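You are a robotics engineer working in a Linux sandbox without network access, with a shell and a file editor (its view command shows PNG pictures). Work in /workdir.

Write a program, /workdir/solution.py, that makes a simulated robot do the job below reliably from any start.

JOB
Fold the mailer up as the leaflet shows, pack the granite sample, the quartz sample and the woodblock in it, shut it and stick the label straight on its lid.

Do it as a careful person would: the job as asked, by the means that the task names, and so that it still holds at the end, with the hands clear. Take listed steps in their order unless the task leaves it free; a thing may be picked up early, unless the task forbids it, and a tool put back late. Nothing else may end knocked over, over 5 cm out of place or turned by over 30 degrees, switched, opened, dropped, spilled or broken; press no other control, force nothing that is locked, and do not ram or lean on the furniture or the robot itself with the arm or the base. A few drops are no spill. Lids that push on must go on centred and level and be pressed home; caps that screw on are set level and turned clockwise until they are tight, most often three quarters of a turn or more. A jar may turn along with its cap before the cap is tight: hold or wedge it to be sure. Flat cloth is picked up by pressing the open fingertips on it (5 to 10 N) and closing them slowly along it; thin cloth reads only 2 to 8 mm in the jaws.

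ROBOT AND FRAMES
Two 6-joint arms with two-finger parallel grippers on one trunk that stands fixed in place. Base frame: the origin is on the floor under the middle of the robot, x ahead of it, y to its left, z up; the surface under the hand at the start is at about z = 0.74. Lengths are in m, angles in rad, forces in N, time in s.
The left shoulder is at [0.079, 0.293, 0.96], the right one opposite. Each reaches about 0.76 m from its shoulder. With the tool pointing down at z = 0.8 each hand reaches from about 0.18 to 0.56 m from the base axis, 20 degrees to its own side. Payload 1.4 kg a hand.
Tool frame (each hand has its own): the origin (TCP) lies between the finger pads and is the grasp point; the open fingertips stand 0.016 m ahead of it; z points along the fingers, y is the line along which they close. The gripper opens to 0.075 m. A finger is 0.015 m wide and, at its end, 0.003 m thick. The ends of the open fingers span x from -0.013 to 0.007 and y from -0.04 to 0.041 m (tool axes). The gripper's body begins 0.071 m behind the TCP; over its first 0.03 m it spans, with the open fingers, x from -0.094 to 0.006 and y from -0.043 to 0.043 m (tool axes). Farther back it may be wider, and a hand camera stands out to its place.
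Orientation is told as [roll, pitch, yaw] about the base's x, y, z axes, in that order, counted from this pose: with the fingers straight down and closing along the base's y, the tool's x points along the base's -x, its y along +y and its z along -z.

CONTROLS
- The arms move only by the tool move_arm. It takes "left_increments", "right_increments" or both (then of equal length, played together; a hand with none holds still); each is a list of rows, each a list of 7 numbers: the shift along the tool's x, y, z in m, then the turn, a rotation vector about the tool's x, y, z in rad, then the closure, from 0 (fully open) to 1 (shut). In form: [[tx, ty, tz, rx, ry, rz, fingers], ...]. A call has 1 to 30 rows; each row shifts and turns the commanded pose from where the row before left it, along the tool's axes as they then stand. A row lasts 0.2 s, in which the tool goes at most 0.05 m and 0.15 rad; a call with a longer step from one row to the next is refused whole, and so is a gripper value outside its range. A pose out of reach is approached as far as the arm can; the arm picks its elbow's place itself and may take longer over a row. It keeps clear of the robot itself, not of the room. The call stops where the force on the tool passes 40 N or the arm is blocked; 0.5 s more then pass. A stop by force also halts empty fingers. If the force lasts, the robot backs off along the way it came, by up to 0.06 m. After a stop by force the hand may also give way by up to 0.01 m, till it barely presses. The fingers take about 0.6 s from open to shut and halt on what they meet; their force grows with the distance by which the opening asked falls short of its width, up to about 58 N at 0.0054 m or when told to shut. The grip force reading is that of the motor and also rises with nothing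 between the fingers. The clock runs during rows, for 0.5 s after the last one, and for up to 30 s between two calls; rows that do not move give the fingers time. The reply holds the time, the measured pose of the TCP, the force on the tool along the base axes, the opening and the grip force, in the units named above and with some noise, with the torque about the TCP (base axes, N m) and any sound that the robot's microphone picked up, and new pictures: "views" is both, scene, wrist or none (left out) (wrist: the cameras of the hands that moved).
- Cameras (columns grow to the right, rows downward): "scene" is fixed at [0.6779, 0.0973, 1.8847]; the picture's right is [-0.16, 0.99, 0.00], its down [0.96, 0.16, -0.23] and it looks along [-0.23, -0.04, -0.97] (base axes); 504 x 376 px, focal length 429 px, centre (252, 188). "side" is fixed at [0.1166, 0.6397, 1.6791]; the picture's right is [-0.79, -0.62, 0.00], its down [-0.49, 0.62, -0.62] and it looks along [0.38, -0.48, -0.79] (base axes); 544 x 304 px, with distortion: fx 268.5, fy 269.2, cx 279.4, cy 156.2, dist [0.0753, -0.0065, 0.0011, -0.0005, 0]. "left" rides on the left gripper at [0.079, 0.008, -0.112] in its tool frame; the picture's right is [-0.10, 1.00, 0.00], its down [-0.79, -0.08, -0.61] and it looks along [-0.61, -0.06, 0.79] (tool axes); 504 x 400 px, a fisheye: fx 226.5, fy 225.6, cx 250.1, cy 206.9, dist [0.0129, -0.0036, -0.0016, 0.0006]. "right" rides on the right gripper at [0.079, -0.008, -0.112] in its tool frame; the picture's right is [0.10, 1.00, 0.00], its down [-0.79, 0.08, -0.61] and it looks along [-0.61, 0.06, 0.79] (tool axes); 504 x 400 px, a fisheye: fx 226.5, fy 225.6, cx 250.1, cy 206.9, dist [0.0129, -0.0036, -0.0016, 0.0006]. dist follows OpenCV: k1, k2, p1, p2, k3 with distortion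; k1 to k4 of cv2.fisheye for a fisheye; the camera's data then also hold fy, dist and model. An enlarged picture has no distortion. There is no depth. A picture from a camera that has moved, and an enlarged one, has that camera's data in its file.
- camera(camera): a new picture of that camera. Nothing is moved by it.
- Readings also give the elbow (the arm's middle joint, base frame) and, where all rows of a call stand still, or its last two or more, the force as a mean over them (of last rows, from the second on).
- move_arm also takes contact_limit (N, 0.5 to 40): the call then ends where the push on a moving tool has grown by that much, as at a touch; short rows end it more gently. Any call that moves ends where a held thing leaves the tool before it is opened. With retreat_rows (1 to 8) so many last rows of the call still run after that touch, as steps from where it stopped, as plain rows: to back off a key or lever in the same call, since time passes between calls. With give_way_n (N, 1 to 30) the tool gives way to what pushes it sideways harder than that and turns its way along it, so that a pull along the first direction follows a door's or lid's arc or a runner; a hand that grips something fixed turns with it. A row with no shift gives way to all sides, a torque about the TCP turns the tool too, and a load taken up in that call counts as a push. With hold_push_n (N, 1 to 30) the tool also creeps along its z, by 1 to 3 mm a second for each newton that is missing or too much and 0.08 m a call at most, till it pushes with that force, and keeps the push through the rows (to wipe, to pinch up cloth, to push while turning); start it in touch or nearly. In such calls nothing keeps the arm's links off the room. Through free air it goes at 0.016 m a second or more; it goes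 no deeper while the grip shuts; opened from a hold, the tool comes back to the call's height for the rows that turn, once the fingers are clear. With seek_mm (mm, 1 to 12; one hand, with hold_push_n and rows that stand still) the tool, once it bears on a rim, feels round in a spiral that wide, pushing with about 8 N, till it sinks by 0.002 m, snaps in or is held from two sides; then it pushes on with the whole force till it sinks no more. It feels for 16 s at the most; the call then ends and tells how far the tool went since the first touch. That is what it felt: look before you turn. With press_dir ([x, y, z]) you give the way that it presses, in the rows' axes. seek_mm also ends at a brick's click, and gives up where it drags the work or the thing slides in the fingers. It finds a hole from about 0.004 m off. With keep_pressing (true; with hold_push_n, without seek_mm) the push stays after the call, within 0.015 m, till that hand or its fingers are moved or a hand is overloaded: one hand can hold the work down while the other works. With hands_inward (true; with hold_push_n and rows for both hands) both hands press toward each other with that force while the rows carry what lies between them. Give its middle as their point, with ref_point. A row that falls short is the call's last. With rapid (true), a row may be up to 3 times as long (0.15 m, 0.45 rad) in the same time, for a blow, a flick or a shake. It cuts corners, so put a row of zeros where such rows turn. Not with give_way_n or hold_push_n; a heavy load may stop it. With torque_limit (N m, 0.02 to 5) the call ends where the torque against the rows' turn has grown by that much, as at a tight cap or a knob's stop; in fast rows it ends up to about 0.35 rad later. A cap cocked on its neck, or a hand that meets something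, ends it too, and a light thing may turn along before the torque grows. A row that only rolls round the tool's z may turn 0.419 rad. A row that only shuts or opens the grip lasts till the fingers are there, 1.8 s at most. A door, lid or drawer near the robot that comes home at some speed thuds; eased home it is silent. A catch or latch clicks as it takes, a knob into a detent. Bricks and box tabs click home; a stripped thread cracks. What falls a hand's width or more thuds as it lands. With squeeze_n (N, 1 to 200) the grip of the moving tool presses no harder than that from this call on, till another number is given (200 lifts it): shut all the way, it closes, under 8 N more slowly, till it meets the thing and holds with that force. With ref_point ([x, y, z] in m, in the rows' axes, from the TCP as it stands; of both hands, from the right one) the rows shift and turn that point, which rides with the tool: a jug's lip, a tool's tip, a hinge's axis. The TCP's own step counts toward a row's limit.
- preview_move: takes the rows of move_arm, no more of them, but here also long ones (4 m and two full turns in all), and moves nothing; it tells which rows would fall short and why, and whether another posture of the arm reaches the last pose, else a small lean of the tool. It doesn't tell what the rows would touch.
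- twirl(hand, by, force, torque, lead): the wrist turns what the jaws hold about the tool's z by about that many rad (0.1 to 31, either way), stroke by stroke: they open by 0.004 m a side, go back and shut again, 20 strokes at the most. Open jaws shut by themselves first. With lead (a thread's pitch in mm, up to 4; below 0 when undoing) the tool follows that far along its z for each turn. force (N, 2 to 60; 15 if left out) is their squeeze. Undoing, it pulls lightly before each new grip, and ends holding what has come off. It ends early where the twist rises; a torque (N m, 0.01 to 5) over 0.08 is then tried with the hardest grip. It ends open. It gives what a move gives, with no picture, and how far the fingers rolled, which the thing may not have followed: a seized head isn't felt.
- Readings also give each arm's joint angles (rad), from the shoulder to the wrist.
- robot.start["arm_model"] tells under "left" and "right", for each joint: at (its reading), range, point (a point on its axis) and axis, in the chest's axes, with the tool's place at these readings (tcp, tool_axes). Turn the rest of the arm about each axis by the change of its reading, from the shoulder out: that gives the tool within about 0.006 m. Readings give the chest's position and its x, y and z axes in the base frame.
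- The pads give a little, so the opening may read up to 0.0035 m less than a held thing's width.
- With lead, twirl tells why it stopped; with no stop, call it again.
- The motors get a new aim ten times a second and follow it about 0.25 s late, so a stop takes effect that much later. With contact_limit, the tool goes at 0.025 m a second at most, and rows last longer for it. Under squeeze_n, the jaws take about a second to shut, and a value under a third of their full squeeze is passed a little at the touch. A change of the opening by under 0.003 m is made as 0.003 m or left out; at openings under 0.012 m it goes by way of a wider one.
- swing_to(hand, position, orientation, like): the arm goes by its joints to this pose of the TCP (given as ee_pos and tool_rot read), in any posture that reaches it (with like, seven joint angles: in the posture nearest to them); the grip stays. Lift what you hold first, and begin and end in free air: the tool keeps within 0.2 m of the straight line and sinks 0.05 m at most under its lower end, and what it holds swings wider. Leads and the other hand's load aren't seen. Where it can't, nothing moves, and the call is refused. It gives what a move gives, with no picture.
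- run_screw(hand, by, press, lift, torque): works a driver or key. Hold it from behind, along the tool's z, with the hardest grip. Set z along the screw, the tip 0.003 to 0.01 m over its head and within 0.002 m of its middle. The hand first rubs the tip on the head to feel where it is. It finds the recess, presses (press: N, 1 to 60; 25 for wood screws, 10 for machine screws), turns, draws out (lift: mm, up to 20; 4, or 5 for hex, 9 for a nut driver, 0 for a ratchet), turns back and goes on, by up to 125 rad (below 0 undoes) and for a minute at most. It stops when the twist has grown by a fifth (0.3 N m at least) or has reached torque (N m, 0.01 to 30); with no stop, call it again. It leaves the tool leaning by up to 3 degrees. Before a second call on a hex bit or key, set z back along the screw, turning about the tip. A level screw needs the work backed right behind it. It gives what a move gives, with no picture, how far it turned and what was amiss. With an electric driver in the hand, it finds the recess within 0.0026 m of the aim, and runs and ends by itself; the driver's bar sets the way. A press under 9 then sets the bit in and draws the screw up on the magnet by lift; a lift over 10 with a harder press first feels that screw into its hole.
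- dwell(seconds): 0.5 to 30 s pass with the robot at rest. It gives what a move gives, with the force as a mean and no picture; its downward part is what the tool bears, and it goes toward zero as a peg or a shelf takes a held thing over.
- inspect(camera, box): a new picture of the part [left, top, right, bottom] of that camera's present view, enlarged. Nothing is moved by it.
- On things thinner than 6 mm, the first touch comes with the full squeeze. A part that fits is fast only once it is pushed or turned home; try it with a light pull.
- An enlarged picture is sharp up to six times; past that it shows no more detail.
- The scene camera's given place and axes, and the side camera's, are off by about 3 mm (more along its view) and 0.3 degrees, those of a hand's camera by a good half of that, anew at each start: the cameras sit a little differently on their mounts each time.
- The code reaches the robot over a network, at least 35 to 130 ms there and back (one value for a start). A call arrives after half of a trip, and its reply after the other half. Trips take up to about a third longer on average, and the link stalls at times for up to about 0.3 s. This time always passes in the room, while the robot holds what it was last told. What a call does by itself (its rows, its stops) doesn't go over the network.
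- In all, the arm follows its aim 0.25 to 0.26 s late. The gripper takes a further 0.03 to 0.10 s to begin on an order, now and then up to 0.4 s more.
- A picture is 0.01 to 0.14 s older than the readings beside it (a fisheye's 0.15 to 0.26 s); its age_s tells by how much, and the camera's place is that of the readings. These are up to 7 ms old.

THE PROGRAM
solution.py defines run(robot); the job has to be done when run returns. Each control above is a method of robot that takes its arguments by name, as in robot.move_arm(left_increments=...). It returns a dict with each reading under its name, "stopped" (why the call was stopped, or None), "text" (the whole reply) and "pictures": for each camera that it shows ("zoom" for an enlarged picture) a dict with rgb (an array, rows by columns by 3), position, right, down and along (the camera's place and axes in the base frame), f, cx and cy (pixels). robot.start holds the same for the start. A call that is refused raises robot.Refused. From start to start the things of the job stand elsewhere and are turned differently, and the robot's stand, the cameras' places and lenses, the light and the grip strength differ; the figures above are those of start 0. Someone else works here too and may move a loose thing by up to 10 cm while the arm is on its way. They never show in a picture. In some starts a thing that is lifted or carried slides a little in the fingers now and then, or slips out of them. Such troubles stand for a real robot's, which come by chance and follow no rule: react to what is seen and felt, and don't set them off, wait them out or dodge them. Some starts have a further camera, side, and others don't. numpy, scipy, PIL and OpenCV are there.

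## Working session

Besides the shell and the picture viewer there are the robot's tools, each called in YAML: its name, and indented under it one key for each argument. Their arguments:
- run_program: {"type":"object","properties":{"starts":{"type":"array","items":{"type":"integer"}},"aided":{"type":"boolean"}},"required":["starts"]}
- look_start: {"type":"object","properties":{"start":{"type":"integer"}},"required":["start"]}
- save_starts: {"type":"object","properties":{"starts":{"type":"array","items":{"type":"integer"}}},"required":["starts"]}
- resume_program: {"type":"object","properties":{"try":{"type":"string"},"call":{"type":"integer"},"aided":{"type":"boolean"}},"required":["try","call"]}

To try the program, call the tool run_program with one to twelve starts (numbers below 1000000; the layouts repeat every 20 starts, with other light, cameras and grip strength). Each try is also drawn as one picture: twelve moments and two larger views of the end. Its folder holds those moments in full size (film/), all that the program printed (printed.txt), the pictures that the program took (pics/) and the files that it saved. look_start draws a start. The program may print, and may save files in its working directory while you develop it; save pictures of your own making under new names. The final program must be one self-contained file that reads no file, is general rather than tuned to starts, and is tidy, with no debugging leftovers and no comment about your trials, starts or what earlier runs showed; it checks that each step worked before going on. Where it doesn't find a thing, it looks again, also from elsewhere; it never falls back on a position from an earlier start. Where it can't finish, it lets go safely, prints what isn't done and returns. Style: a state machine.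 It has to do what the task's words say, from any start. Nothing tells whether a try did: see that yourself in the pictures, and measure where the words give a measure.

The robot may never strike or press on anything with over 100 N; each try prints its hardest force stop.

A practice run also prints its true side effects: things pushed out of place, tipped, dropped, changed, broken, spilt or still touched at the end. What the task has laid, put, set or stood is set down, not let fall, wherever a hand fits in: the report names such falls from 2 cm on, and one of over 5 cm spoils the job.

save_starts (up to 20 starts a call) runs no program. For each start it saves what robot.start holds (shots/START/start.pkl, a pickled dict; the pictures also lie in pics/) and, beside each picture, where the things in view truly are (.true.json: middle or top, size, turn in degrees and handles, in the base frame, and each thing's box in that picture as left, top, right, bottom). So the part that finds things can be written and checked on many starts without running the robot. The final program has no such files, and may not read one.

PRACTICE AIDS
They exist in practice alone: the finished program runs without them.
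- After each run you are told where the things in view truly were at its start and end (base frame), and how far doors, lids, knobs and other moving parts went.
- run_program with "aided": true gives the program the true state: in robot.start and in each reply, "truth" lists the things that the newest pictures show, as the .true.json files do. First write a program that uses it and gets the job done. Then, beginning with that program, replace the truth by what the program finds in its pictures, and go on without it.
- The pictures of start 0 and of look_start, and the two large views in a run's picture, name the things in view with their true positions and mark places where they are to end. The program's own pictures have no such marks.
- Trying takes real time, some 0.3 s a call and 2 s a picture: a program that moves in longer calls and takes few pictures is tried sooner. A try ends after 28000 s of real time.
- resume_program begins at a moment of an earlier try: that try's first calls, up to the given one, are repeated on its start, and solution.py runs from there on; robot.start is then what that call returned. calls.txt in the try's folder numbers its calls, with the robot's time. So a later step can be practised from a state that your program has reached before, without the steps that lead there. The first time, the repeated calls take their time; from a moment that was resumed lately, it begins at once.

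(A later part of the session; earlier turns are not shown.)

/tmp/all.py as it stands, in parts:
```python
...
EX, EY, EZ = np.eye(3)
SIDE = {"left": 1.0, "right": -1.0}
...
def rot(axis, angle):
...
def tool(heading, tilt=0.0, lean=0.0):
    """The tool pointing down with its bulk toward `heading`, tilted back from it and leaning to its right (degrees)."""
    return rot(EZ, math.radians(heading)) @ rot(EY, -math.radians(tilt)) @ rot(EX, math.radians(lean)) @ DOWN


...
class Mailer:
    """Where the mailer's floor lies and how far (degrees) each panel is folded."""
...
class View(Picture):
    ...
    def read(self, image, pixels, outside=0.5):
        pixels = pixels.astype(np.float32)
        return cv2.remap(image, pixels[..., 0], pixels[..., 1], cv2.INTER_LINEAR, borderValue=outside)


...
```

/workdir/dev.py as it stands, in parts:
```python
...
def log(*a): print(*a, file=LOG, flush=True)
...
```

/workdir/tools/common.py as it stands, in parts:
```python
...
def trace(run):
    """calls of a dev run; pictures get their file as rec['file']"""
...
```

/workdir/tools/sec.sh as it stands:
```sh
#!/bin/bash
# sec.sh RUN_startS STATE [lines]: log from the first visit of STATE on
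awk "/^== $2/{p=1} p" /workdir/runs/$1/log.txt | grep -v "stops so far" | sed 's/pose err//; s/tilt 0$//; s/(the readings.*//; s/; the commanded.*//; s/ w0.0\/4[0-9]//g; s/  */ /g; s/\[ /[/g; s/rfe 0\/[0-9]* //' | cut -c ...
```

```bash
cd /workdir; for s in 80 81 85 89 90 93 96; do echo "-- $s"; tools/sec.sh 062_start$s raise_front 9 200; done
```

```text
-- 80
== raise_front #91 t148
hold l [16 2 5] d[0 0 0] F[0 -1 -21]
 TEXT #95 stopped in row 17 (left hand): the force on the tool passed its limit at 40 N 
TROUBLE a move was stopped on its way
failed #97 t158 r [83 -101 17] d[-1 1 0] F[-1 1 0] w57.0/0 | fron=14 rfe=13 | [-2.4 -3.1 3.4] -1.2 
 look #105 None n=572 [-0.1 1.5 2.2] 0.4 
== start_front #105 t170
 look #108 right n=275 [-1.2 1.8 1.3] 0.3 
== raise_front #110 t178
-- 81
== raise_front #91 t145
hold l [16 2 5] d[0 -2 2] F[1 -1 -22]
 TEXT #95 stopped in row 16 (left hand): the force on the tool passed its limit at 40 N 
TROUBLE a move was stopped on its way
failed #97 t154 r [79 -102 14] d[0 0 0] F[0 0 0] w66.0/0 | fron=14 rfe=14 | [-0.6 -3.5 3.2] -0.6 
 look #105 None n=570 [-0.4 -2.9 1.4] 0.2 
 look #107 right n=493 [0.4 -0.1 -0.5] 0.4 
slid r [144 -16 4] d[-1 5 2] F[0 -5 -11] l [-138 0 4] d[2 7 3] F[2 -5 -11]
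 look #112 right n=459 [-0.1 -2.4 -0.9] 0.1 
-- 85
== raise_front #103 t181
hold l [16 2 5] d[1 0 2] F[1 0 -24] w0.0/39
 TEXT #107 stopped in row 18 (left hand): the force on the tool passed its limit at 40 N 
TROUBLE a move was stopped on its way
failed #109 t192 r [82 -105 20] d[0 1 0] F[0 1 0] w54.2/1 | fron=16 rfe=15 | [-2.8 -3.4 1.5] -1.5 
 look #117 None n=574 [-1.5 -0. 0.8] -0.4 
== start_front #117 t205
 look #120 right n=303 [-1.6 -1. 0.3] -0.5 
== raise_front #122 t213
-- 89
== raise_front #90 t145
hold l [16 2 5] d[1 -2 1] F[0 0 -22]
 TEXT #94 stopped in row 16 (left hand): the force on the tool passed its limit at 40 N 
TROUBLE a move was stopped on its way
failed #96 t155 r [81 -104 18] d[0 0 0] F[0 0 0] w61.7/0 | fron=10 rfe=14 | [-0.1 -1.3 1.8] -2.1 
 look #104 None n=579 [-0.8 1. 1.6] -0.3 
== start_front #104 t167
 look #107 right n=302 [-2.1 -0.1 1.5] -0.2 
== raise_front #109 t175
-- 90
== raise_front #118 t203
 look #121 right n=214 [-1.1 1.7 1.3] -0.5 
hold l [16 2 5] d[-2 -2 3] F[0 0 -24] w0.0/39
 TEXT #124 right hand out of reach, approached as far as the arm can: row 12 (row 12: the arm would meet the robot's body; short by 0.003 m and 0.122 rad)
TROUBLE a move was stopped on its way
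failed #125 t216 r [84 -131 -6] d[0 0 0] F[0 0 0] w75.0/0 l [16 2 5] d[-1 -4 2] F[0 -3 -22] | | [-1.1 1.7 1.3] -0.5 
 look #132 None n=526 [0.1 0.4 0.8] -0.5 
== start_front #132 t228
== raise_front #133 t229
-- 93
== raise_front #114 t188
hold l [16 2 5] d[0 -1 2] F[1 -1 -22]
 TEXT #118 stopped in row 17 (left hand): the force on the tool passed its limit at 40 N 
TROUBLE a move was stopped on its way
failed #120 t199 r [79 -97 22] d[0 0 0] F[0 0 0] w55.8/0 | fron=13 rfe=16 | [-3.5 -4.8 0.5] -2.0 
 look #128 None n=571 [-0.9 1.2 1.1] 0.6 
== start_front #128 t211
 look #131 right n=293 [-2.3 1.7 1.5] 0.5 
== raise_front #133 t219
-- 96
== raise_front #130 t212
hold l [16 2 5] d[0 0 -3] F[0 1 -19]
 TEXT #134 stopped in row 17 (left hand): the force on the tool passed its limit at 40 N 
TROUBLE a move was stopped on its way
failed #136 t221 r [82 -103 16] d[0 0 0] F[0 0 0] w60.3/0 | fron=13 rfe=15 | [-1.2 -1.6 2.6] -1.5 
 look #144 None n=569 [1. 0.7 2.5] 0.1 
== start_front #144 t232
 look #149 right n=299 [-0.4 1.1 2.5] 0.1 
== raise_front #151 t242
```

```bash
cd /workdir; cat > /tmp/t2.py <<'EOF'
exec(open('/workdir/tools/common.py').read())
np.set_printoptions(precision=1,suppress=True)
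for run,n in (('062_start80',95),('062_start85',107),('062_start96',134)):
    tr=trace(run);m=Mailer(*tr[n]['mailer'])
    for k in (n-2,n-1,n,n+1):
        r=tr[k];print(run,k,r['call'],'t%.1f'%r['t'],*[ '%s %s F%s T%s'%(h[0],(np.array(r[h+'_ee_pos'])-m.p)@m.R*1000,-np.array(r[h+'_wrist_force'])@m.R,np.array(r[h+'_ft_torque'])@m.R*10) for h in SIDE],'w',r['right_width'])
    print([l for l in tr[n]['text'].split('\n') if not l.startswith(('left','right','chest'))])
R=rot(EZ,math.pi/2)@tool(-52,28,-26)
print('cam',np.array([16,2,6])+R@np.array([88,0,-138]),'up',-R[:,2])
EOF
python3 /tmp/t2.py; grep -c "passed its limit" runs/06[0-2]*/log.txt | grep -v ":0"; grep -B2 "passed its limit" runs/05[4-9]*/log.txt runs/060*/log.txt | cut -c1-200 | head -40
```

```text
062_start80 93 move_arm t151.7 l [ 0.1  0.4 14.9] F[  0.1  -1.2 -21.3] T[ 0.1 -0.5 -0.1] r [  57.2 -121.2   72.7] F[ 0.6  0.3 -0.5] T[ 0.  -0.2  0.4] w 0.0733
062_start80 94 move_arm t152.6 l [-0.7 -3.3 14.1] F[  0.9  -2.2 -21. ] T[ 1.  -0.7  0.4] r [  57.3 -121.3   72.7] F[-0.6  0.2  0.5] T[-0.3  0.1  0.5] w 0.0733
062_start80 95 move_arm t156.6 l [ 4.8 -0.  21.2] F[-0.4 -1.4 -0.4] T[ 0.1 -0.1 -0.4] r [  60.5 -106.9   43.3] F[-0.4  0.7  0.3] T[-0.3 -0.2 -0.2] w 0.057
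062_start80 96 dwell t158.2 l [ 2.4 -1.5 18.8] F[-0.1  0.1 -1.9] T[-0.6 -0.3  0.2] r [  60.7 -105.9   43.7] F[-1.1  1.2  1. ] T[-0.   0.4  0.3] w 0.057
['t: 156.6', 'stops so far: 1, the hardest at 40 N', 'stopped in row 17 (left hand): the force on the tool passed its limit at 40 N (the readings are from after the stop); the commanded pose is now the measured one']
062_start85 105 move_arm t185.2 l [ 8.1  1.7 14.1] F[  0.5  -0.1 -23.9] T[-0.9 -0.8  0. ] r [  87.8 -107.    65.4] F[-0.9 -0.2  0.2] T[ 0.1 -0.1 -0.1] w 0.0732
062_start85 106 move_arm t186.2 l [ 7.5 -3.1 13.2] F[  1.9  -3.  -23.1] T[-0.2 -1.  -0.2] r [  87.8 -107.    65.4] F[-0.7  1.  -0.2] T[ 0.2  0.  -0.1] w 0.0732
062_start85 107 move_arm t190.3 l [12.3 -0.6 18.5] F[-0.8  0.3 -0.8] T[ 0.2  0.  -0.1] r [ 89.9 -92.3  37.6] F[-0.4  1.3  0.1] T[0.2 0.1 0. ] w 0.0542
062_start85 108 dwell t191.9 l [12.2 -0.5 18.3] F[-0.5  1.4 -1.7] T[-0.3 -0.6  0.1] r [ 89.8 -92.1  37.7] F[-0.5  1.2 -0.5] T[-0.4 -0.1 -0.1] w 0.0542
['t: 190.3', 'stops so far: 1, the hardest at 40 N', 'stopped in row 18 (left hand): the force on the tool passed its limit at 40 N (the readings are from after the stop); the commanded pose is now the measured one']
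062_start96 132 move_arm t215.0 l [ 5.   0.6 14.1] F[ -0.3   0.5 -19.3] T[-0.7 -0.7  0.2] r [ 88.3 -98.8  66.4] F[-0.6  0.8 -0.3] T[ 0.4 -0.4  0.1] w 0.0748
062_start96 133 move_arm t215.9 l [ 4.9 -4.  13.2] F[  0.6  -5.  -19.4] T[-0.6 -0.6  0.1] r [ 88.3 -98.8  66.4] F[-0.4  0.  -0.3] T[0.  0.  0.1] w 0.0748
062_start96 134 move_arm t219.8 l [ 9.9  1.3 20.3] F[ 0.3  0.3 -0.2] T[0.2 0.1 0.1] r [ 89.  -84.7  35.1] F[-1.5  0.6  0. ] T[-0.5  0.  -0.1] w 0.0603
062_start96 135 dwell t221.4 l [ 7.   2.  18.4] F[-0.7 -0.6 -0.7] T[-0.  -0.1  0. ] r [ 89.  -83.6  35.4] F[-0.6 -0.1  0.3] T[-0.4 -0.2 -0.2] w 0.0603
['t: 219.8', 'stops so far: 1, the hardest at 40 N', 'stopped in row 17 (left hand): the force on the tool passed its limit at 40 N (the readings are from after the stop); the commanded pose is now the measured one']
cam [-128.4  -34.    74.2] up [-0.6  0.1  0.8]
runs/060_start40/log.txt:1
runs/060_start42/log.txt:2
runs/060_start43/log.txt:1
runs/060_start51/log.txt:3
runs/061_start62/log.txt:1
runs/061_start68/log.txt:1
runs/061_start70/log.txt:3
runs/061_start76/log.txt:1
runs/062_start80/log.txt:3
runs/062_start81/log.txt:2
runs/062_start85/log.txt:2
runs/062_start89/log.txt:1
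runs/062_start93/log.txt:4
runs/062_start96/log.txt:1
runs/056_start21/log.txt-hold l [37 30  5] d[ 1 -1  1] F[  2   1 -22] w0.0/41
runs/056_start21/log.txt-   TEXT #90 stops so far: 1, the hardest at 40 N
runs/056_start21/log.txt:   TEXT #90 stopped in row 15 (left hand): the force on the tool passed its limit at 40 N (the readings are from after the stop); the commanded pose is now the measured one
--
runs/056_start21/log.txt-hold l [37 30  5] d[-3  2  3] F[  0   0 -25] w0.0/41
runs/056_start21/log.txt-   TEXT #107 stops so far: 2, the hardest at 40 N
runs/056_start21/log.txt:   TEXT #107 stopped in row 14 (left hand): the force on the tool passed its limit at 40 N (the readings are from after the stop); the commanded pose is now the measured one
--
runs/056_start21/log.txt-hold l [37 30  5] d[-4  0  3] F[  0   0 -24] w0.0/41
runs/056_start21/log.txt-   TEXT #124 stops so far: 3, the hardest at 40 N
runs/056_start21/log.txt:   TEXT #124 stopped in row 14 (left hand): the force on the tool passed its limit at 40 N (the readings are from after the stop); the commanded pose is now the measured one
--
runs/056_start27/log.txt-  look #251 left n=220 lo 0/0 lt 7/8 rfe 0/92 pose err [-1.3 -0.   0. ] 0.2 tilt 0
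runs/056_start27/log.txt-   TEXT #252 stops so far: 1, the hardest at 40 N
runs/056_start27/log.txt:   TEXT #252 stopped in row 4 (left hand): the force on the tool passed its limit at 40 N (the readings are from after the stop); the commanded pose is now the measured one
--
runs/056_start32/log.txt-forced #88 t148 r [ 80 -41  50] d[-3 -7  1] F[-1  8 -4] w26.6/3 l [37 30  5] d[ 1  0 -3] F[  0  -4 -20] w0.0/39 | fron=101 rfe=12 | pose err [-0.6 -1.   0.1] -0.7 tilt 0
runs/056_start32/log.txt-   TEXT #89 stops so far: 1, the hardest at 40 N
runs/056_start32/log.txt:   TEXT #89 stopped in row 5 (left hand): the force on the tool passed its limit at 40 N (the readings are from after the stop); the commanded pose is now the measured one
--
runs/056_start32/log.txt-   TEXT #119 stops so far: 1, the hardest at 40 N
runs/056_start32/log.txt-   TEXT #120 stops so far: 2, the hardest at 40 N
runs/056_start32/log.txt:   TEXT #120 stopped in row 2 (left hand): the force on the tool passed its limit at 40 N (the readings are from after the stop); the commanded pose is now the measured one
--
runs/056_start36/log.txt-forced #121 t208 r [ 80 -34  47] d[-3 -2  3] F[ 0  8 -4] w26.2/4 l [37 30  5] d[-1 -3 -2] F[ -1  -3 -19] w0.0/44 | fron=113 rfe=11 ro=-3 rt=3 | pose err [-1.2 -2.   1.5] -0.7 
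runs/056_start36/log.txt-   TEXT #122 stops so far: 1, the hardest at 40 N
runs/056_start36/log.txt:   TEXT #122 stopped in row 3 (left hand): the force on the tool passed its limit at 40 N (the readings are from after the stop); the commanded pose is now the measured one
--
runs/058_start40/log.txt-  look #108 right n=323 fron 16/17 rfe 12/15 pose err [-1.8 -1.1  2.7] 0.1 tilt 0
runs/058_start40/log.txt-== raise_front #109 t185
runs/058_start40/log.txt:   TEXT #110 stopped in row 17 (left hand): the force on the tool passed its limit at 40 N (the readings are from after the stop); the commanded pose is now the measured one
--
runs/058_start40/log.txt-  look #133 right n=318 fron 15/17 pose err [-1.   0.3  1. ] 0.3 tilt 0
runs/058_start40/log.txt-hold l [10 -5  5] d[-1  4  2] F[  1   0 -24] w0.0/45
runs/058_start40/log.txt:   TEXT #135 stopped in row 16 (left hand): the force on the tool passed its limit at 40 N (the readings are from after the stop); the commanded pose is now the measured one
--
runs/058_start40/log.txt-  look #171 right n=313 fron 15/17 pose err [0.2 0.3 0.9] -0.4 tilt 0
runs/058_start40/log.txt-hold l [10 -5  5] d[-1  3  2] F[ -1   0 -23] w0.0/44
runs/058_start40/log.txt:   TEXT #173 stopped in row 16 (left hand): the force on the tool passed its limit at 40 N (the readings are from after the stop); the commanded pose is now the measured one
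--
```

```bash
cd /workdir; for s in 85 86 96 99 80 81 83 87 89; do echo "-- $s"; awk '/^== first_side/{p=1} /^== pack|TROUBLE/{if(p)exit} p' runs/062_start$s/log.txt | grep -v "stops so far" | sed 's/pose err.*//; s/(the readings.*//; s/; the commanded.*//; s/  */ /g; s/\[ /[/g; s/ [rl] \[[^|]*w[12]\.[^|]*|/ |/; s/ [lr] \[-6[^|]*|/ |/' | python3 -c "
import sys,re
side='l'
for i,l in enumerate(sys.stdin):
    if l.startswith('== second'): side='r'
    if l.startswith(('hold','released')): continue
    o='r' if side=='l' else 'l'
    l=re.sub(r' %s(fe|be|o|t|i)=-?\d+'%o,'',l); l=re.sub(r' t\d+','',l)
    if i<(15 if '$s' in ('85','86','96','99') else 24): print(l.rstrip()[:150])
"; done
```

```text
-- 85
== first_side #287
 look #289 left n=141 back 95/91 lo 40/? ro 42/37
stood #291 | lo=86 lt=22 li=4 |
rolling #293 | lfe=89 lbe=90 lo=88 lt=83 li=11 |
 TEXT #294 stopped in row 15 (left hand): the held thing left the tool
rolling #297 | lfe=89 lbe=90 lo=89 lt=88 li=77 |
 TEXT #298 stopped in row 4 (left hand): the held thing left the tool
rolled #301 | lfe=89 lbe=90 lo=89 lt=82 li=85 |
pinched #303 | lfe=90 lbe=90 lo=90 lt=70 li=110 |
let go 89 #307 | lfe=89 lo=88 lt=69 li=79 |
pressed 15 #312 | lfe=89 lbe=89 lo=86 lt=75 li=59 |
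pressed 22 #314 | lfe=89 lbe=89 lo=86 lt=79 li=52 |
stood again #317 | lfe=98 lbe=88 lo=60 lt=60 li=57 |
rolling #319 | lfe=80 lbe=88 lo=34 lt=61 li=57 |
rolling #321 | lfe=59 lbe=86 lo=-0 lt=153 li=-30 |
-- 86
== first_side #355
 look #357 left n=276 back 91/91 lo 38/? rbe 86/89 ro 40/36
stood #359 | lo=85 lt=36 li=4 |
rolling #361 | lfe=90 lbe=90 lo=90 lt=71 li=22 |
 TEXT #362 stopped in row 15 (left hand): the held thing left the tool
 TEXT #364 stopped in row 2 (left hand): the held thing left the tool
rolling #367 | lfe=89 lbe=90 lo=89 lt=83 li=84 |
rolled #369 | lfe=89 lbe=90 lo=89 lt=81 li=87 |
pinched #371 | lfe=90 lbe=90 lo=90 lt=70 li=110 |
let go 53 #375 | lfe=84 lo=51 lt=51 li=65 |
stood again #378 | lfe=89 lbe=89 lo=85 lt=51 li=78 |
rolling #380 | lfe=89 lbe=89 lo=85 lt=50 li=88 |
 TEXT #381 stopped in row 8 (left hand): the held thing left the tool
rolling #384 | lfe=90 lbe=90 lo=89 lt=73 li=100 |
rolled #386 | lfe=90 lbe=90 lo=89 lt=73 li=99 |
-- 96
== first_side #352
 look #354 left n=53 fron 87/92 back 92/-0 lo 40/38 rfe 82/74 rbe 84/44 ro 42/1
stood #356 l [96 -12 116] d[-3 1 2] F[-1 0 -1] w69.7/0 r [-102 26 41] d[-20 -31 -34] F[-1 -2 -4] w0.0/44 | fron=82 lfe=86 lo=74 lt=18 li=4 |
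rolling #358 l [76 -12 70] d[7 -8 -7] F[-1 0 0] w49.1/0 r [-102 26 41] d[-21 -31 -34] F[0 -1 -5] w0.0/44 | lfe=90 lbe=83 lo=90 lt=21 li=6 |
rolling #360 l [86 -12 14] d[14 -3 -2] F[-1 0 -2] w25.4/0 r [-102 26 41] d[-21 -31 -34] F[0 0 -4] w0.0/44 | lfe=111 lbe=83 lo=98 lt=16 li=1 |
rolled #362 l [98 -12 22] d[8 -4 -2] F[-2 1 1] w22.5/0 r [-102 26 41] d[-21 -31 -34] F[1 1 -8] w0.0/44 | lfe=106 lbe=83 lo=96 lt=15 li=1 |
pinched #364 l [99 -12 11] d[13 -20 -10] F[-1 1 -14] w8.6/0 r [-102 26 41] d[-21 -31 -34] F[0 -2 -4] w0.0/44 | lfe=99 lbe=83 lo=93 lt=17 li=3 |
let go 88 #368 l [112 -20 88] d[2 1 1] F[0 0 0] w29.4/0 r [-102 26 41] d[-22 -32 -34] F[0 0 -5] w0.0/43 | back=0 lfe=85 lo=81 lt=15 li=2 |
stood again #373 l [103 -12 59] d[-9 3 3] F[-1 0 0] w36.1/0 r [-102 26 41] d[-18 -33 -34] F[0 1 -5] w0.0/44 | lfe=84 lbe=82 lo=77 lt=29 li=2 |
rolling #375 l [77 -12 55] d[18 -13 -11] F[0 -1 -2] w49.3/0 r [-102 26 41] d[-19 -32 -34] F[1 0 -6] w0.0/44 | lfe=80 lbe=82 lo=50 lt=30 li=2 |
rolling #377 l [86 -12 14] d[27 -6 -4] F[-2 1 -4] w26.7/4 r [-102 26 41] d[-21 -33 -35] F[1 1 -4] w0.0/44 | lfe=80 lbe=82 lo=9 lt=84 li=3 |
rolled #379 l [98 -12 22] d[26 -7 -2] F[-4 0 -2] w21.4/2 r [-102 26 41] d[-22 -33 -34] F[1 1 -5] w0.0/44 | lfe=80 lbe=82 lo=16 lt=76 li=3 |
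pinched #381 l [99 -12 11] d[30 -11 -7] F[-3 0 -14] w9.5/3 r [-102 26 41] d[-23 -33 -34] F[0 -1 -4] w0.0/44 | lfe=80 lbe=82 lo=-0 lt=92 li=4 |
let go 90 #385 l [129 -20 88] d[-1 0 1] F[0 0 1] w29.4/0 r [-102 26 41] d[-24 -33 -34] F[1 0 -6] w0.0/44 | back=0 lfe=80 lo=26 lt=53 li=2 |
 TEXT #387 stopped in row 20 (left hand): the held thing left the tool
-- 99
== first_side #295
 look #297 left n=195 back 95/91 lo 41/? ro 42/37
stood #299 | lo=84 lt=17 li=4 |
rolling #301 | lfe=90 lbe=90 lo=90 lt=69 li=25 |
rolling #303 | lfe=90 lbe=90 lo=90 lt=72 li=101 |
rolled #305 | lfe=89 lbe=90 lo=89 lt=69 li=99 |
pinched #307 | lfe=90 lbe=90 lo=90 lt=69 li=111 |
let go 52 #311 | lfe=84 lo=52 lt=40 li=66 lw=-2 |
stood again #313 | lfe=90 lbe=90 lo=90 lt=46 li=75 |
rolling #315 | lfe=88 lbe=89 lo=82 lt=33 li=95 |
rolling #317 | lfe=90 lbe=90 lo=90 lt=65 li=113 |
rolled #319 | lfe=90 lbe=90 lo=90 lt=62 li=109 |
pinched #321 | lfe=90 lbe=90 lo=90 lt=66 li=114 |
let go 51 #325 | lfe=84 lo=51 lt=40 li=68 lw=-2 |
stood again #327 | lfe=90 lbe=90 lo=90 lt=45 li=77 |
-- 80
== first_side #333
 look #335 left n=177 back 93/90 lo 41/? ro 42/38
stood #337 | lo=86 lt=20 li=4 |
rolling #339 | lfe=89 lbe=90 lo=89 lt=84 li=11 |
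 TEXT #340 stopped in row 15 (left hand): the held thing left the tool
rolling #343 | lfe=89 lbe=90 lo=89 lt=95 li=67 |
 TEXT #344 stopped in row 4 (left hand): the held thing left the tool
rolled #347 | lfe=89 lbe=90 lo=89 lt=85 li=82 |
 TEXT #348 heard: click, click
pinched #349 | lfe=90 lbe=90 lo=90 lt=81 li=100 |
== second_side #356
 look #359 left n=82 lt 90/81 li 90/98 rfe 85/81
 look #363 right n=257 back 90/? lt 90/81 li 90/98 ro 38/?
stood #365 | fron=89 rfe=89 ro=83 rt=40 ri=3 |
rolling #367 | fron=89 rfe=88 rbe=88 ro=75 rt=94 ri=11 |
rolling #369 | fron=89 rfe=90 rbe=90 ro=89 rt=84 ri=82 |
 TEXT #370 stopped in row 4 (right hand): the held thing left the tool
rolled #373 | fron=90 rfe=90 rbe=90 ro=89 rt=82 ri=86 |
 TEXT #374 heard: click, click
pinched #375 | fron=90 rfe=90 rbe=90 ro=90 rt=81 ri=100 |
-- 81
== first_side #279
 look #281 left n=234 back 91/90 lo 40/? ro 42/39
stood #283 | lo=87 lt=18 li=4 |
rolling #285 | lfe=89 lbe=90 lo=88 lt=90 li=10 |
rolling #287 | lfe=89 lbe=90 lo=89 lt=98 li=64 |
rolled #289 | lfe=89 lbe=90 lo=89 lt=89 li=76 |
 TEXT #290 heard: click, click
pinched #291 | lfe=90 lbe=90 lo=90 lt=80 li=100 |
== second_side #297
 look #299 left n=90 lt 90/80 li 90/99
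 look #303 right n=254 back 93/90 lt 90/80 li 90/99 ro 39/?
stood #305 | fron=89 rfe=89 ro=84 rt=40 ri=3 |
rolling #307 | fron=90 rfe=88 rbe=88 ro=75 rt=93 ri=12 |
rolling #309 | fron=90 rfe=90 rbe=90 ro=89 rt=85 ri=81 |
rolled #311 | fron=90 rfe=90 rbe=90 ro=89 rt=81 ri=87 |
pinched #313 | fron=90 rfe=90 rbe=90 ro=90 rt=71 ri=109 |
let go 90 #317 | fron=90 rfe=90 ro=90 rt=72 ri=107 |
 TEXT #319 heard: click, click
-- 83
== first_side #218
 look #220 left n=167 back 95/92 lo 42/? rbe 85/88 ro 43/39
stood #222 | lo=80 lt=22 li=6 lw=-4 |
rolling #224 | lfe=89 lbe=89 lo=86 lt=73 li=14 |
rolling #226 | lfe=90 lbe=90 lo=89 lt=89 li=75 |
rolled #228 | lfe=89 lbe=90 lo=89 lt=87 li=78 |
 TEXT #229 stopped in row 9 (left hand): the held thing left the tool
pinched #232 | lfe=90 lbe=90 lo=90 lt=68 li=112 |
let go 95 #236 | lfe=89 lo=84 lt=56 li=72 |
pressed 15 #241 | lfe=88 lbe=89 lo=84 lt=58 li=70 |
pressed 22 #243 | lfe=88 lbe=89 lo=84 lt=60 li=70 |
stood again #246 | lfe=89 lbe=89 lo=85 lt=55 li=71 |
rolling #248 | lfe=89 lbe=89 lo=85 lt=48 li=89 |
 TEXT #249 stopped in row 8 (left hand): the held thing left the tool
rolling #252 | lfe=90 lbe=90 lo=90 lt=71 li=104 |
rolled #254 | lfe=89 lbe=90 lo=89 lt=68 li=100 |
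pinched #256 | lfe=90 lbe=90 lo=90 lt=69 li=111 |
let go 53 #260 | lfe=83 lo=51 lt=48 li=68 |
stood again #263 | lfe=89 lbe=89 lo=84 lt=44 li=82 |
rolling #265 | lfe=89 lbe=89 lo=85 lt=43 li=92 |
 TEXT #266 stopped in row 8 (left hand): the held thing left the tool
rolling #269 | lfe=90 lbe=90 lo=90 lt=70 li=105 |
rolled #271 | lfe=89 lbe=90 lo=89 lt=68 li=100 |
pinched #273 | lfe=90 lbe=90 lo=90 lt=80 li=101 |
-- 87
== first_side #284
 look #286 left n=158 back 95/91 lo 39/? rbe 85/88 ro 44/36
stood #288 | lo=88 lt=19 li=4 |
rolling #290 | lfe=89 lbe=90 lo=89 lt=82 li=11 |
rolling #292 | lfe=90 lbe=90 lo=89 lt=93 li=70 |
 TEXT #293 stopped in row 4 (left hand): the held thing left the tool
rolled #296 | lfe=89 lbe=90 lo=89 lt=84 li=83 |
pinched #298 | lfe=90 lbe=90 lo=90 lt=71 li=109 |
let go 87 #302 | lfe=90 lo=90 lt=73 li=106 |
 TEXT #305 heard: click, click
== second_side #311
 look #314 left n=85 lt 90/81 li 90/98
 look #318 right n=178 back 90/? lt 90/81 li 90/98 ro 37/?
stood #320 | fron=90 ro=85 rt=22 ri=4 |
rolling #322 | fron=90 rfe=89 rbe=89 ro=87 rt=85 ri=11 |
 TEXT #323 stopped in row 15 (right hand): the held thing left the tool
rolling #326 | fron=90 rfe=90 rbe=90 ro=89 rt=95 ri=67 |
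 TEXT #327 stopped in row 4 (right hand): the held thing left the tool
rolled #330 | fron=90 rfe=90 rbe=90 ro=90 rt=71 ri=103 |
 TEXT #331 heard: click, click
pinched #332 | fron=90 rfe=90 rbe=90 ro=90 rt=84 ri=97 |
-- 89
== first_side #311
 look #313 left n=195 back 95/92 lo 37/? rbe 83/88 ro 42/38
stood #315 | back=92 lt=24 li=4 lw=1 |
rolling #317 | lfe=89 lbe=89 lo=87 lt=66 li=11 |
rolling #319 | lfe=90 lbe=90 lo=90 lt=98 li=62 |
rolled #321 | lfe=89 lbe=90 lo=89 lt=96 li=66 |
pinched #323 | lfe=89 lbe=90 lo=89 lt=78 li=92 |
 TEXT #324 heard: click, click
== second_side #330
 look #332 left n=80 lt 90/81 li 90/99
 look #336 right n=295 back 92/90 lt 90/81 li 90/98 ro 38/?
stood #338 | fron=89 rfe=89 ro=85 rt=39 ri=3 |
rolling #340 | fron=89 rfe=88 rbe=88 ro=75 rt=94 ri=12 |
rolling #342 | fron=90 rfe=90 rbe=90 ro=89 rt=87 ri=78 |
 TEXT #343 stopped in row 4 (right hand): the held thing left the tool
rolled #346 | fron=90 rfe=90 rbe=90 ro=89 rt=80 ri=89 |
pinched #348 | fron=90 rfe=90 rbe=90 ro=90 rt=71 ri=109 |
let go 89 #352 | fron=90 rfe=90 ro=90 rt=73 ri=106 |
 TEXT #355 heard: click, click
```

```bash
cd /workdir; python3 - <<'EOF'
import re,glob
for f in sorted(glob.glob('runs/06[012]_*/log.txt')):
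    L=[l for l in open(f) if 'stops so far' not in l]
    for i,l in enumerate(L):
        if l.startswith('pinched') and '[ 99' in l:
            h=l.split()[3]
            prev=[x for x in L[max(0,i-4):i] if x.startswith('rolled')]
            ang=lambda x:' '.join(re.findall(r'%s[oti]=(-?\d+)'%h,x))
            if not prev or int((ang(l).split() or ['0'])[0])<85: continue
            g=lambda x:re.sub(r' +',' ',re.search(r'd\[.*?\] F\[.*?\] w\S+',x)[0])
            ev=' '.join('CLICK' if 'click' in x else 'lost' for x in L[i-2:i] if 'TEXT' in x and L.index(prev[-1])<L.index(x))
            print(f[5:16],h,'rolled',g(prev[-1]),ang(prev[-1]),'| pinched',g(l),ang(l),ev)
EOF
```

```text
060_start40 l rolled d[-6 1 -3] F[ 1 -1 2] w22.8/6 89 87 78 | pinched d[-3 2 8] F[ 0 3 -22] w8.7/37 90 72 109 lost
060_start42 l rolled d[-4 0 -1] F[ 1 -1 2] w22.1/6 89 87 78 | pinched d[-1 -1 -4] F[ 1 -1 -10] w9.2/8 90 75 105 lost
060_start42 r rolled d[-2 1 -3] F[0 0 1] w22.1/6 89 84 82 | pinched d[ 0 1 -1] F[ 1 0 -13] w9.2/9 90 81 99 lost CLICK
060_start43 l rolled d[-5 0 -3] F[1 1 0] w20.7/1 89 82 85 | pinched d[-5 1 6] F[ 1 2 -18] w9.0/19 90 72 108 
060_start43 r rolled d[-4 1 1] F[ 1 -1 1] w22.6/6 89 88 78 | pinched d[-1 1 8] F[ 0 2 -20] w8.6/36 90 76 104 
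060_start43 r rolled d[1 1 0] F[-1 0 0] w21.8/0 90 84 95 | pinched d[ 3 -5 -2] F[ 0 0 -14] w9.4/10 90 85 95 
060_start43 r rolled d[1 1 1] F[0 1 0] w21.8/0 90 90 89 | pinched d[ 3 -6 -3] F[ 0 1 -16] w9.4/9 90 91 90 
060_start49 l rolled d[-4 0 -2] F[ 2 -1 2] w21.4/1 89 84 83 | pinched d[-1 0 2] F[ 1 0 -15] w9.2/10 90 82 98 CLICK
060_start49 r rolled d[-5 2 -1] F[1 1 1] w21.8/6 89 86 80 | pinched d[-4 3 9] F[ -1 2 -19] w9.2/18 90 79 101 lost
060_start51 l rolled d[-4 1 -1] F[ 2 -1 2] w22.7/5 89 88 77 | pinched d[-2 1 9] F[ 0 3 -23] w8.7/32 90 71 109 
061_start60 l rolled d[-4 -1 1] F[2 0 2] w23.0/1 89 65 101 | pinched d[-1 -1 -4] F[ 0 0 -14] w9.3/7 90 67 113 
061_start61 l rolled d[-1 1 -2] F[-1 0 0] w21.7/1 89 78 88 | pinched d[ 3 2 10] F[ -1 3 -22] w9.0/19 90 80 100 CLICK
061_start61 r rolled d[-6 2 0] F[1 0 0] w21.0/6 89 83 84 | pinched d[-2 1 10] F[ 0 3 -20] w8.9/26 90 73 107 
061_start62 l rolled d[-6 2 1] F[ 1 -1 2] w22.7/7 89 89 75 | pinched d[-3 1 10] F[ 0 4 -24] w8.6/47 90 72 108 
061_start62 l rolled d[-6 2 1] F[ 1 -1 2] w22.7/7 89 89 75 | pinched d[-3 -2 8] F[ -1 4 -23] w8.8/26 90 72 108 
061_start62 r rolled d[-10 3 2] F[1 0 2] w22.9/6 89 90 74 | pinched d[-6 3 11] F[ 0 2 -20] w8.8/24 90 74 106 
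061_start64 l rolled d[-5 0 -3] F[ 1 -2 1] w21.2/2 89 83 84 | pinched d[-4 0 8] F[ 0 1 -20] w8.6/49 90 77 103 
061_start64 r rolled d[-4 1 0] F[0 0 2] w22.7/6 89 87 79 | pinched d[-1 -1 -3] F[ 0 0 -12] w9.4/8 90 83 98 CLICK
061_start65 l rolled d[-4 1 -3] F[ 2 -1 0] w20.6/0 89 60 107 | pinched d[-2 -1 -3] F[ 2 -1 -10] w9.1/6 90 61 118 
061_start66 l rolled d[-4 0 -1] F[0 0 2] w21.4/4 90 37 128 | pinched d[-1 -2 -2] F[ 1 -2 -9] w9.2/5 90 59 120 
061_start68 l rolled d[-2 1 -1] F[-1 1 1] w21.6/0 89 77 89 | pinched d[ 2 -2 8] F[ -1 3 -23] w9.0/23 90 74 106 
061_start68 r rolled d[-6 2 0] F[0 0 1] w21.4/7 89 84 82 | pinched d[-4 1 10] F[ 0 3 -20] w8.7/30 90 75 105 
061_start76 l rolled d[-3 0 -2] F[0 0 1] w21.4/1 89 84 83 | pinched d[-2 1 8] F[ -1 3 -23] w8.6/33 90 72 108 
061_start76 l rolled d[-3 0 -2] F[0 0 1] w21.4/1 89 84 83 | pinched d[-1 -2 7] F[ 0 4 -23] w8.6/27 90 71 109 
062_start80 l rolled d[-7 1 0] F[ 3 -3 2] w21.1/3 89 85 82 | pinched d[-3 2 9] F[ 0 4 -22] w9.2/19 90 81 100 CLICK
062_start80 r rolled d[-5 -1 -2] F[1 0 2] w21.8/1 89 82 86 | pinched d[-6 -1 0] F[ 1 0 -12] w9.2/10 90 81 100 CLICK
062_start81 l rolled d[-6 2 -2] F[ 1 -1 2] w23.1/6 89 89 76 | pinched d[1 3 9] F[ -1 4 -22] w9.0/22 90 80 100 CLICK
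062_start81 r rolled d[-4 -2 -4] F[2 0 4] w20.4/3 89 81 87 | pinched d[-2 -2 9] F[ -1 2 -21] w8.7/31 90 71 109 
062_start83 l rolled d[-4 1 1] F[1 0 2] w21.4/6 89 87 78 | pinched d[-5 2 10] F[ -1 4 -26] w8.5/47 90 68 112 lost
062_start83 l rolled d[ 1 -3 -1] F[ 2 -2 1] w23.4/0 89 68 100 | pinched d[-2 -2 7] F[ -1 2 -22] w8.6/34 90 69 111 
062_start83 l rolled d[ 1 -3 -1] F[1 0 0] w21.8/1 89 68 100 | pinched d[ 1 -3 0] F[ 0 0 -15] w9.1/10 90 80 101 
062_start83 r rolled d[-4 -1 1] F[ 1 -1 1] w22.6/1 89 80 87 | pinched d[-3 0 13] F[ 0 3 -22] w8.6/33 90 72 108 
062_start83 r rolled d[-4 0 1] F[0 1 1] w23.0/0 89 70 96 | pinched d[-1 0 -2] F[ 1 0 -12] w9.3/7 90 82 99 CLICK
062_start85 l rolled d[-5 1 0] F[1 1 2] w20.6/3 89 82 85 | pinched d[-3 1 7] F[ 0 2 -20] w8.6/33 90 70 110 
062_start85 l rolled d[ 39 -13 -8] F[-6 1 -1] w22.6/3 4 114 -2 | pinched d[ 43 -20 -4] F[ -5 1 -21] w8.2/0 104 2 lost
062_start86 l rolled d[ 1 -3 -1] F[0 0 2] w20.3/5 89 81 87 | pinched d[ 3 -5 -3] F[ 0 -1 -11] w9.2/10 90 70 110 
062_start86 l rolled d[ 0 0 -2] F[0 0 1] w22.1/0 89 73 99 | pinched d[-1 0 -4] F[ 1 -1 -13] w9.2/7 90 69 111 
062_start86 l rolled d[-3 0 -1] F[2 0 0] w21.5/0 89 72 100 | pinched d[-4 3 10] F[ 0 3 -23] w8.7/33 90 70 110 
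062_start86 l rolled d[-1 -1 0] F[0 0 1] w21.7/1 90 69 104 | pinched d[-4 1 0] F[ 1 0 -13] w9.2/10 90 70 110 
062_start86 l rolled d[-4 -1 1] F[0 0 0] w22.3/0 89 72 96 | pinched d[-3 2 12] F[ -1 4 -25] w8.5/34 90 69 111 
062_start87 l rolled d[-2 -1 -1] F[0 0 2] w21.3/2 89 84 83 | pinched d[0 0 7] F[ 0 3 -22] w8.6/30 90 71 109 
062_start87 r rolled d[0 2 2] F[ 1 -2 1] w21.9/0 90 71 103 | pinched d[-1 0 -2] F[ 0 -1 -12] w9.2/8 90 84 97 CLICK
062_start89 l rolled d[-14 5 2] F[ 2 -1 1] w23.5/11 89 96 66 | pinched d[-12 5 13] F[ -3 4 -23] w16.3/35 89 78 92 
062_start89 r rolled d[-1 -3 -7] F[ 2 -1 4] w21.0/2 89 80 89 | pinched d[ 1 -3 5] F[ -1 2 -19] w9.0/19 90 71 109 
062_start96 l rolled d[ 8 -4 -2] F[-2 1 1] w22.5/0 96 15 1 | pinched d[ 13 -20 -10] F[ -1 1 -14] w8.6/0 93 17 3 
062_start99 l rolled d[-3 -1 -2] F[1 0 1] w22.8/0 89 69 99 | pinched d[-2 0 -2] F[ 2 0 -12] w9.2/9 90 69 111 
062_start99 l rolled d[ 0 -3 -3] F[1 1 0] w22.4/0 90 62 109 | pinched d[-2 0 7] F[ 0 4 -24] w8.6/29 90 66 114 
062_start99 l rolled d[-1 -3 -3] F[ 1 -1 0] w22.4/0 90 61 109 | pinched d[-1 -1 8] F[ 0 4 -24] w8.6/30 90 64 116 
062_start99 l rolled d[ 0 -4 -3] F[0 0 1] w22.8/1 90 61 109 | pinched d[ 0 -3 -3] F[ 2 0 -12] w9.2/9 90 67 113 
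062_start99 l rolled d[ 0 -4 -2] F[1 1 0] w22.8/1 90 60 111 | pinched d[-2 -2 -3] F[ 2 0 -12] w9.2/9 90 66 113 
062_start99 l rolled d[ 0 -3 -3] F[0 0 1] w23.1/0 90 60 110 | pinched d[-1 -1 8] F[ 0 5 -26] w8.6/30 90 65 115 
062_start99 l rolled d[ 1 -2 -3] F[1 0 1] w22.4/1 90 60 109 | pinched d[ 1 -2 6] F[ -1 6 -26] w8.6/28 90 65 115 
062_start99 l rolled d[ 1 -2 -3] F[1 0 0] w22.4/1 90 60 109 | pinched d[1 0 7] F[ -2 4 -24] w8.3/44 90 65 115 lost
062_start99 l rolled d[-6 -2 -1] F[ 1 -1 2] w23.1/0 90 62 115 | pinched d[-11 -2 -4] F[ 3 -1 -9] w9.6/7 90 68 112 
062_start99 l rolled d[-3 -3 -2] F[ 1 -1 0] w23.1/0 90 62 113 | pinched d[-8 -4 -5] F[ 2 -2 -9] w9.2/6 90 66 114 
062_start99 l rolled d[-2 -2 -1] F[1 0 0] w22.8/0 90 61 112 | pinched d[-5 -1 -2] F[ 2 -1 -12] w9.2/9 90 64 116 
062_start99 l rolled d[-2 -3 -3] F[1 0 1] w22.4/0 90 60 111 | pinched d[-4 -2 7] F[ 0 5 -25] w8.6/23 90 64 116 
062_start99 l rolled d[-3 -3 -2] F[1 0 1] w22.4/0 89 59 109 | pinched d[-2 -1 9] F[ 0 6 -27] w8.6/28 90 63 116 
062_start99 l rolled d[-3 -3 -2] F[0 0 1] w22.4/0 90 60 110 | pinched d[-3 -1 8] F[ 1 5 -25] w8.9/20 90 64 116 
062_start99 l rolled d[-5 -2 -3] F[1 1 0] w22.8/0 90 60 110 | pinched d[-5 -1 1] F[ 1 1 -14] w9.6/11 90 64 115 
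062_start99 l rolled d[-4 1 0] F[0 0 2] w22.8/0 90 50 120 | pinched d[-6 3 3] F[ 1 1 -15] w9.6/10 90 61 119 
```

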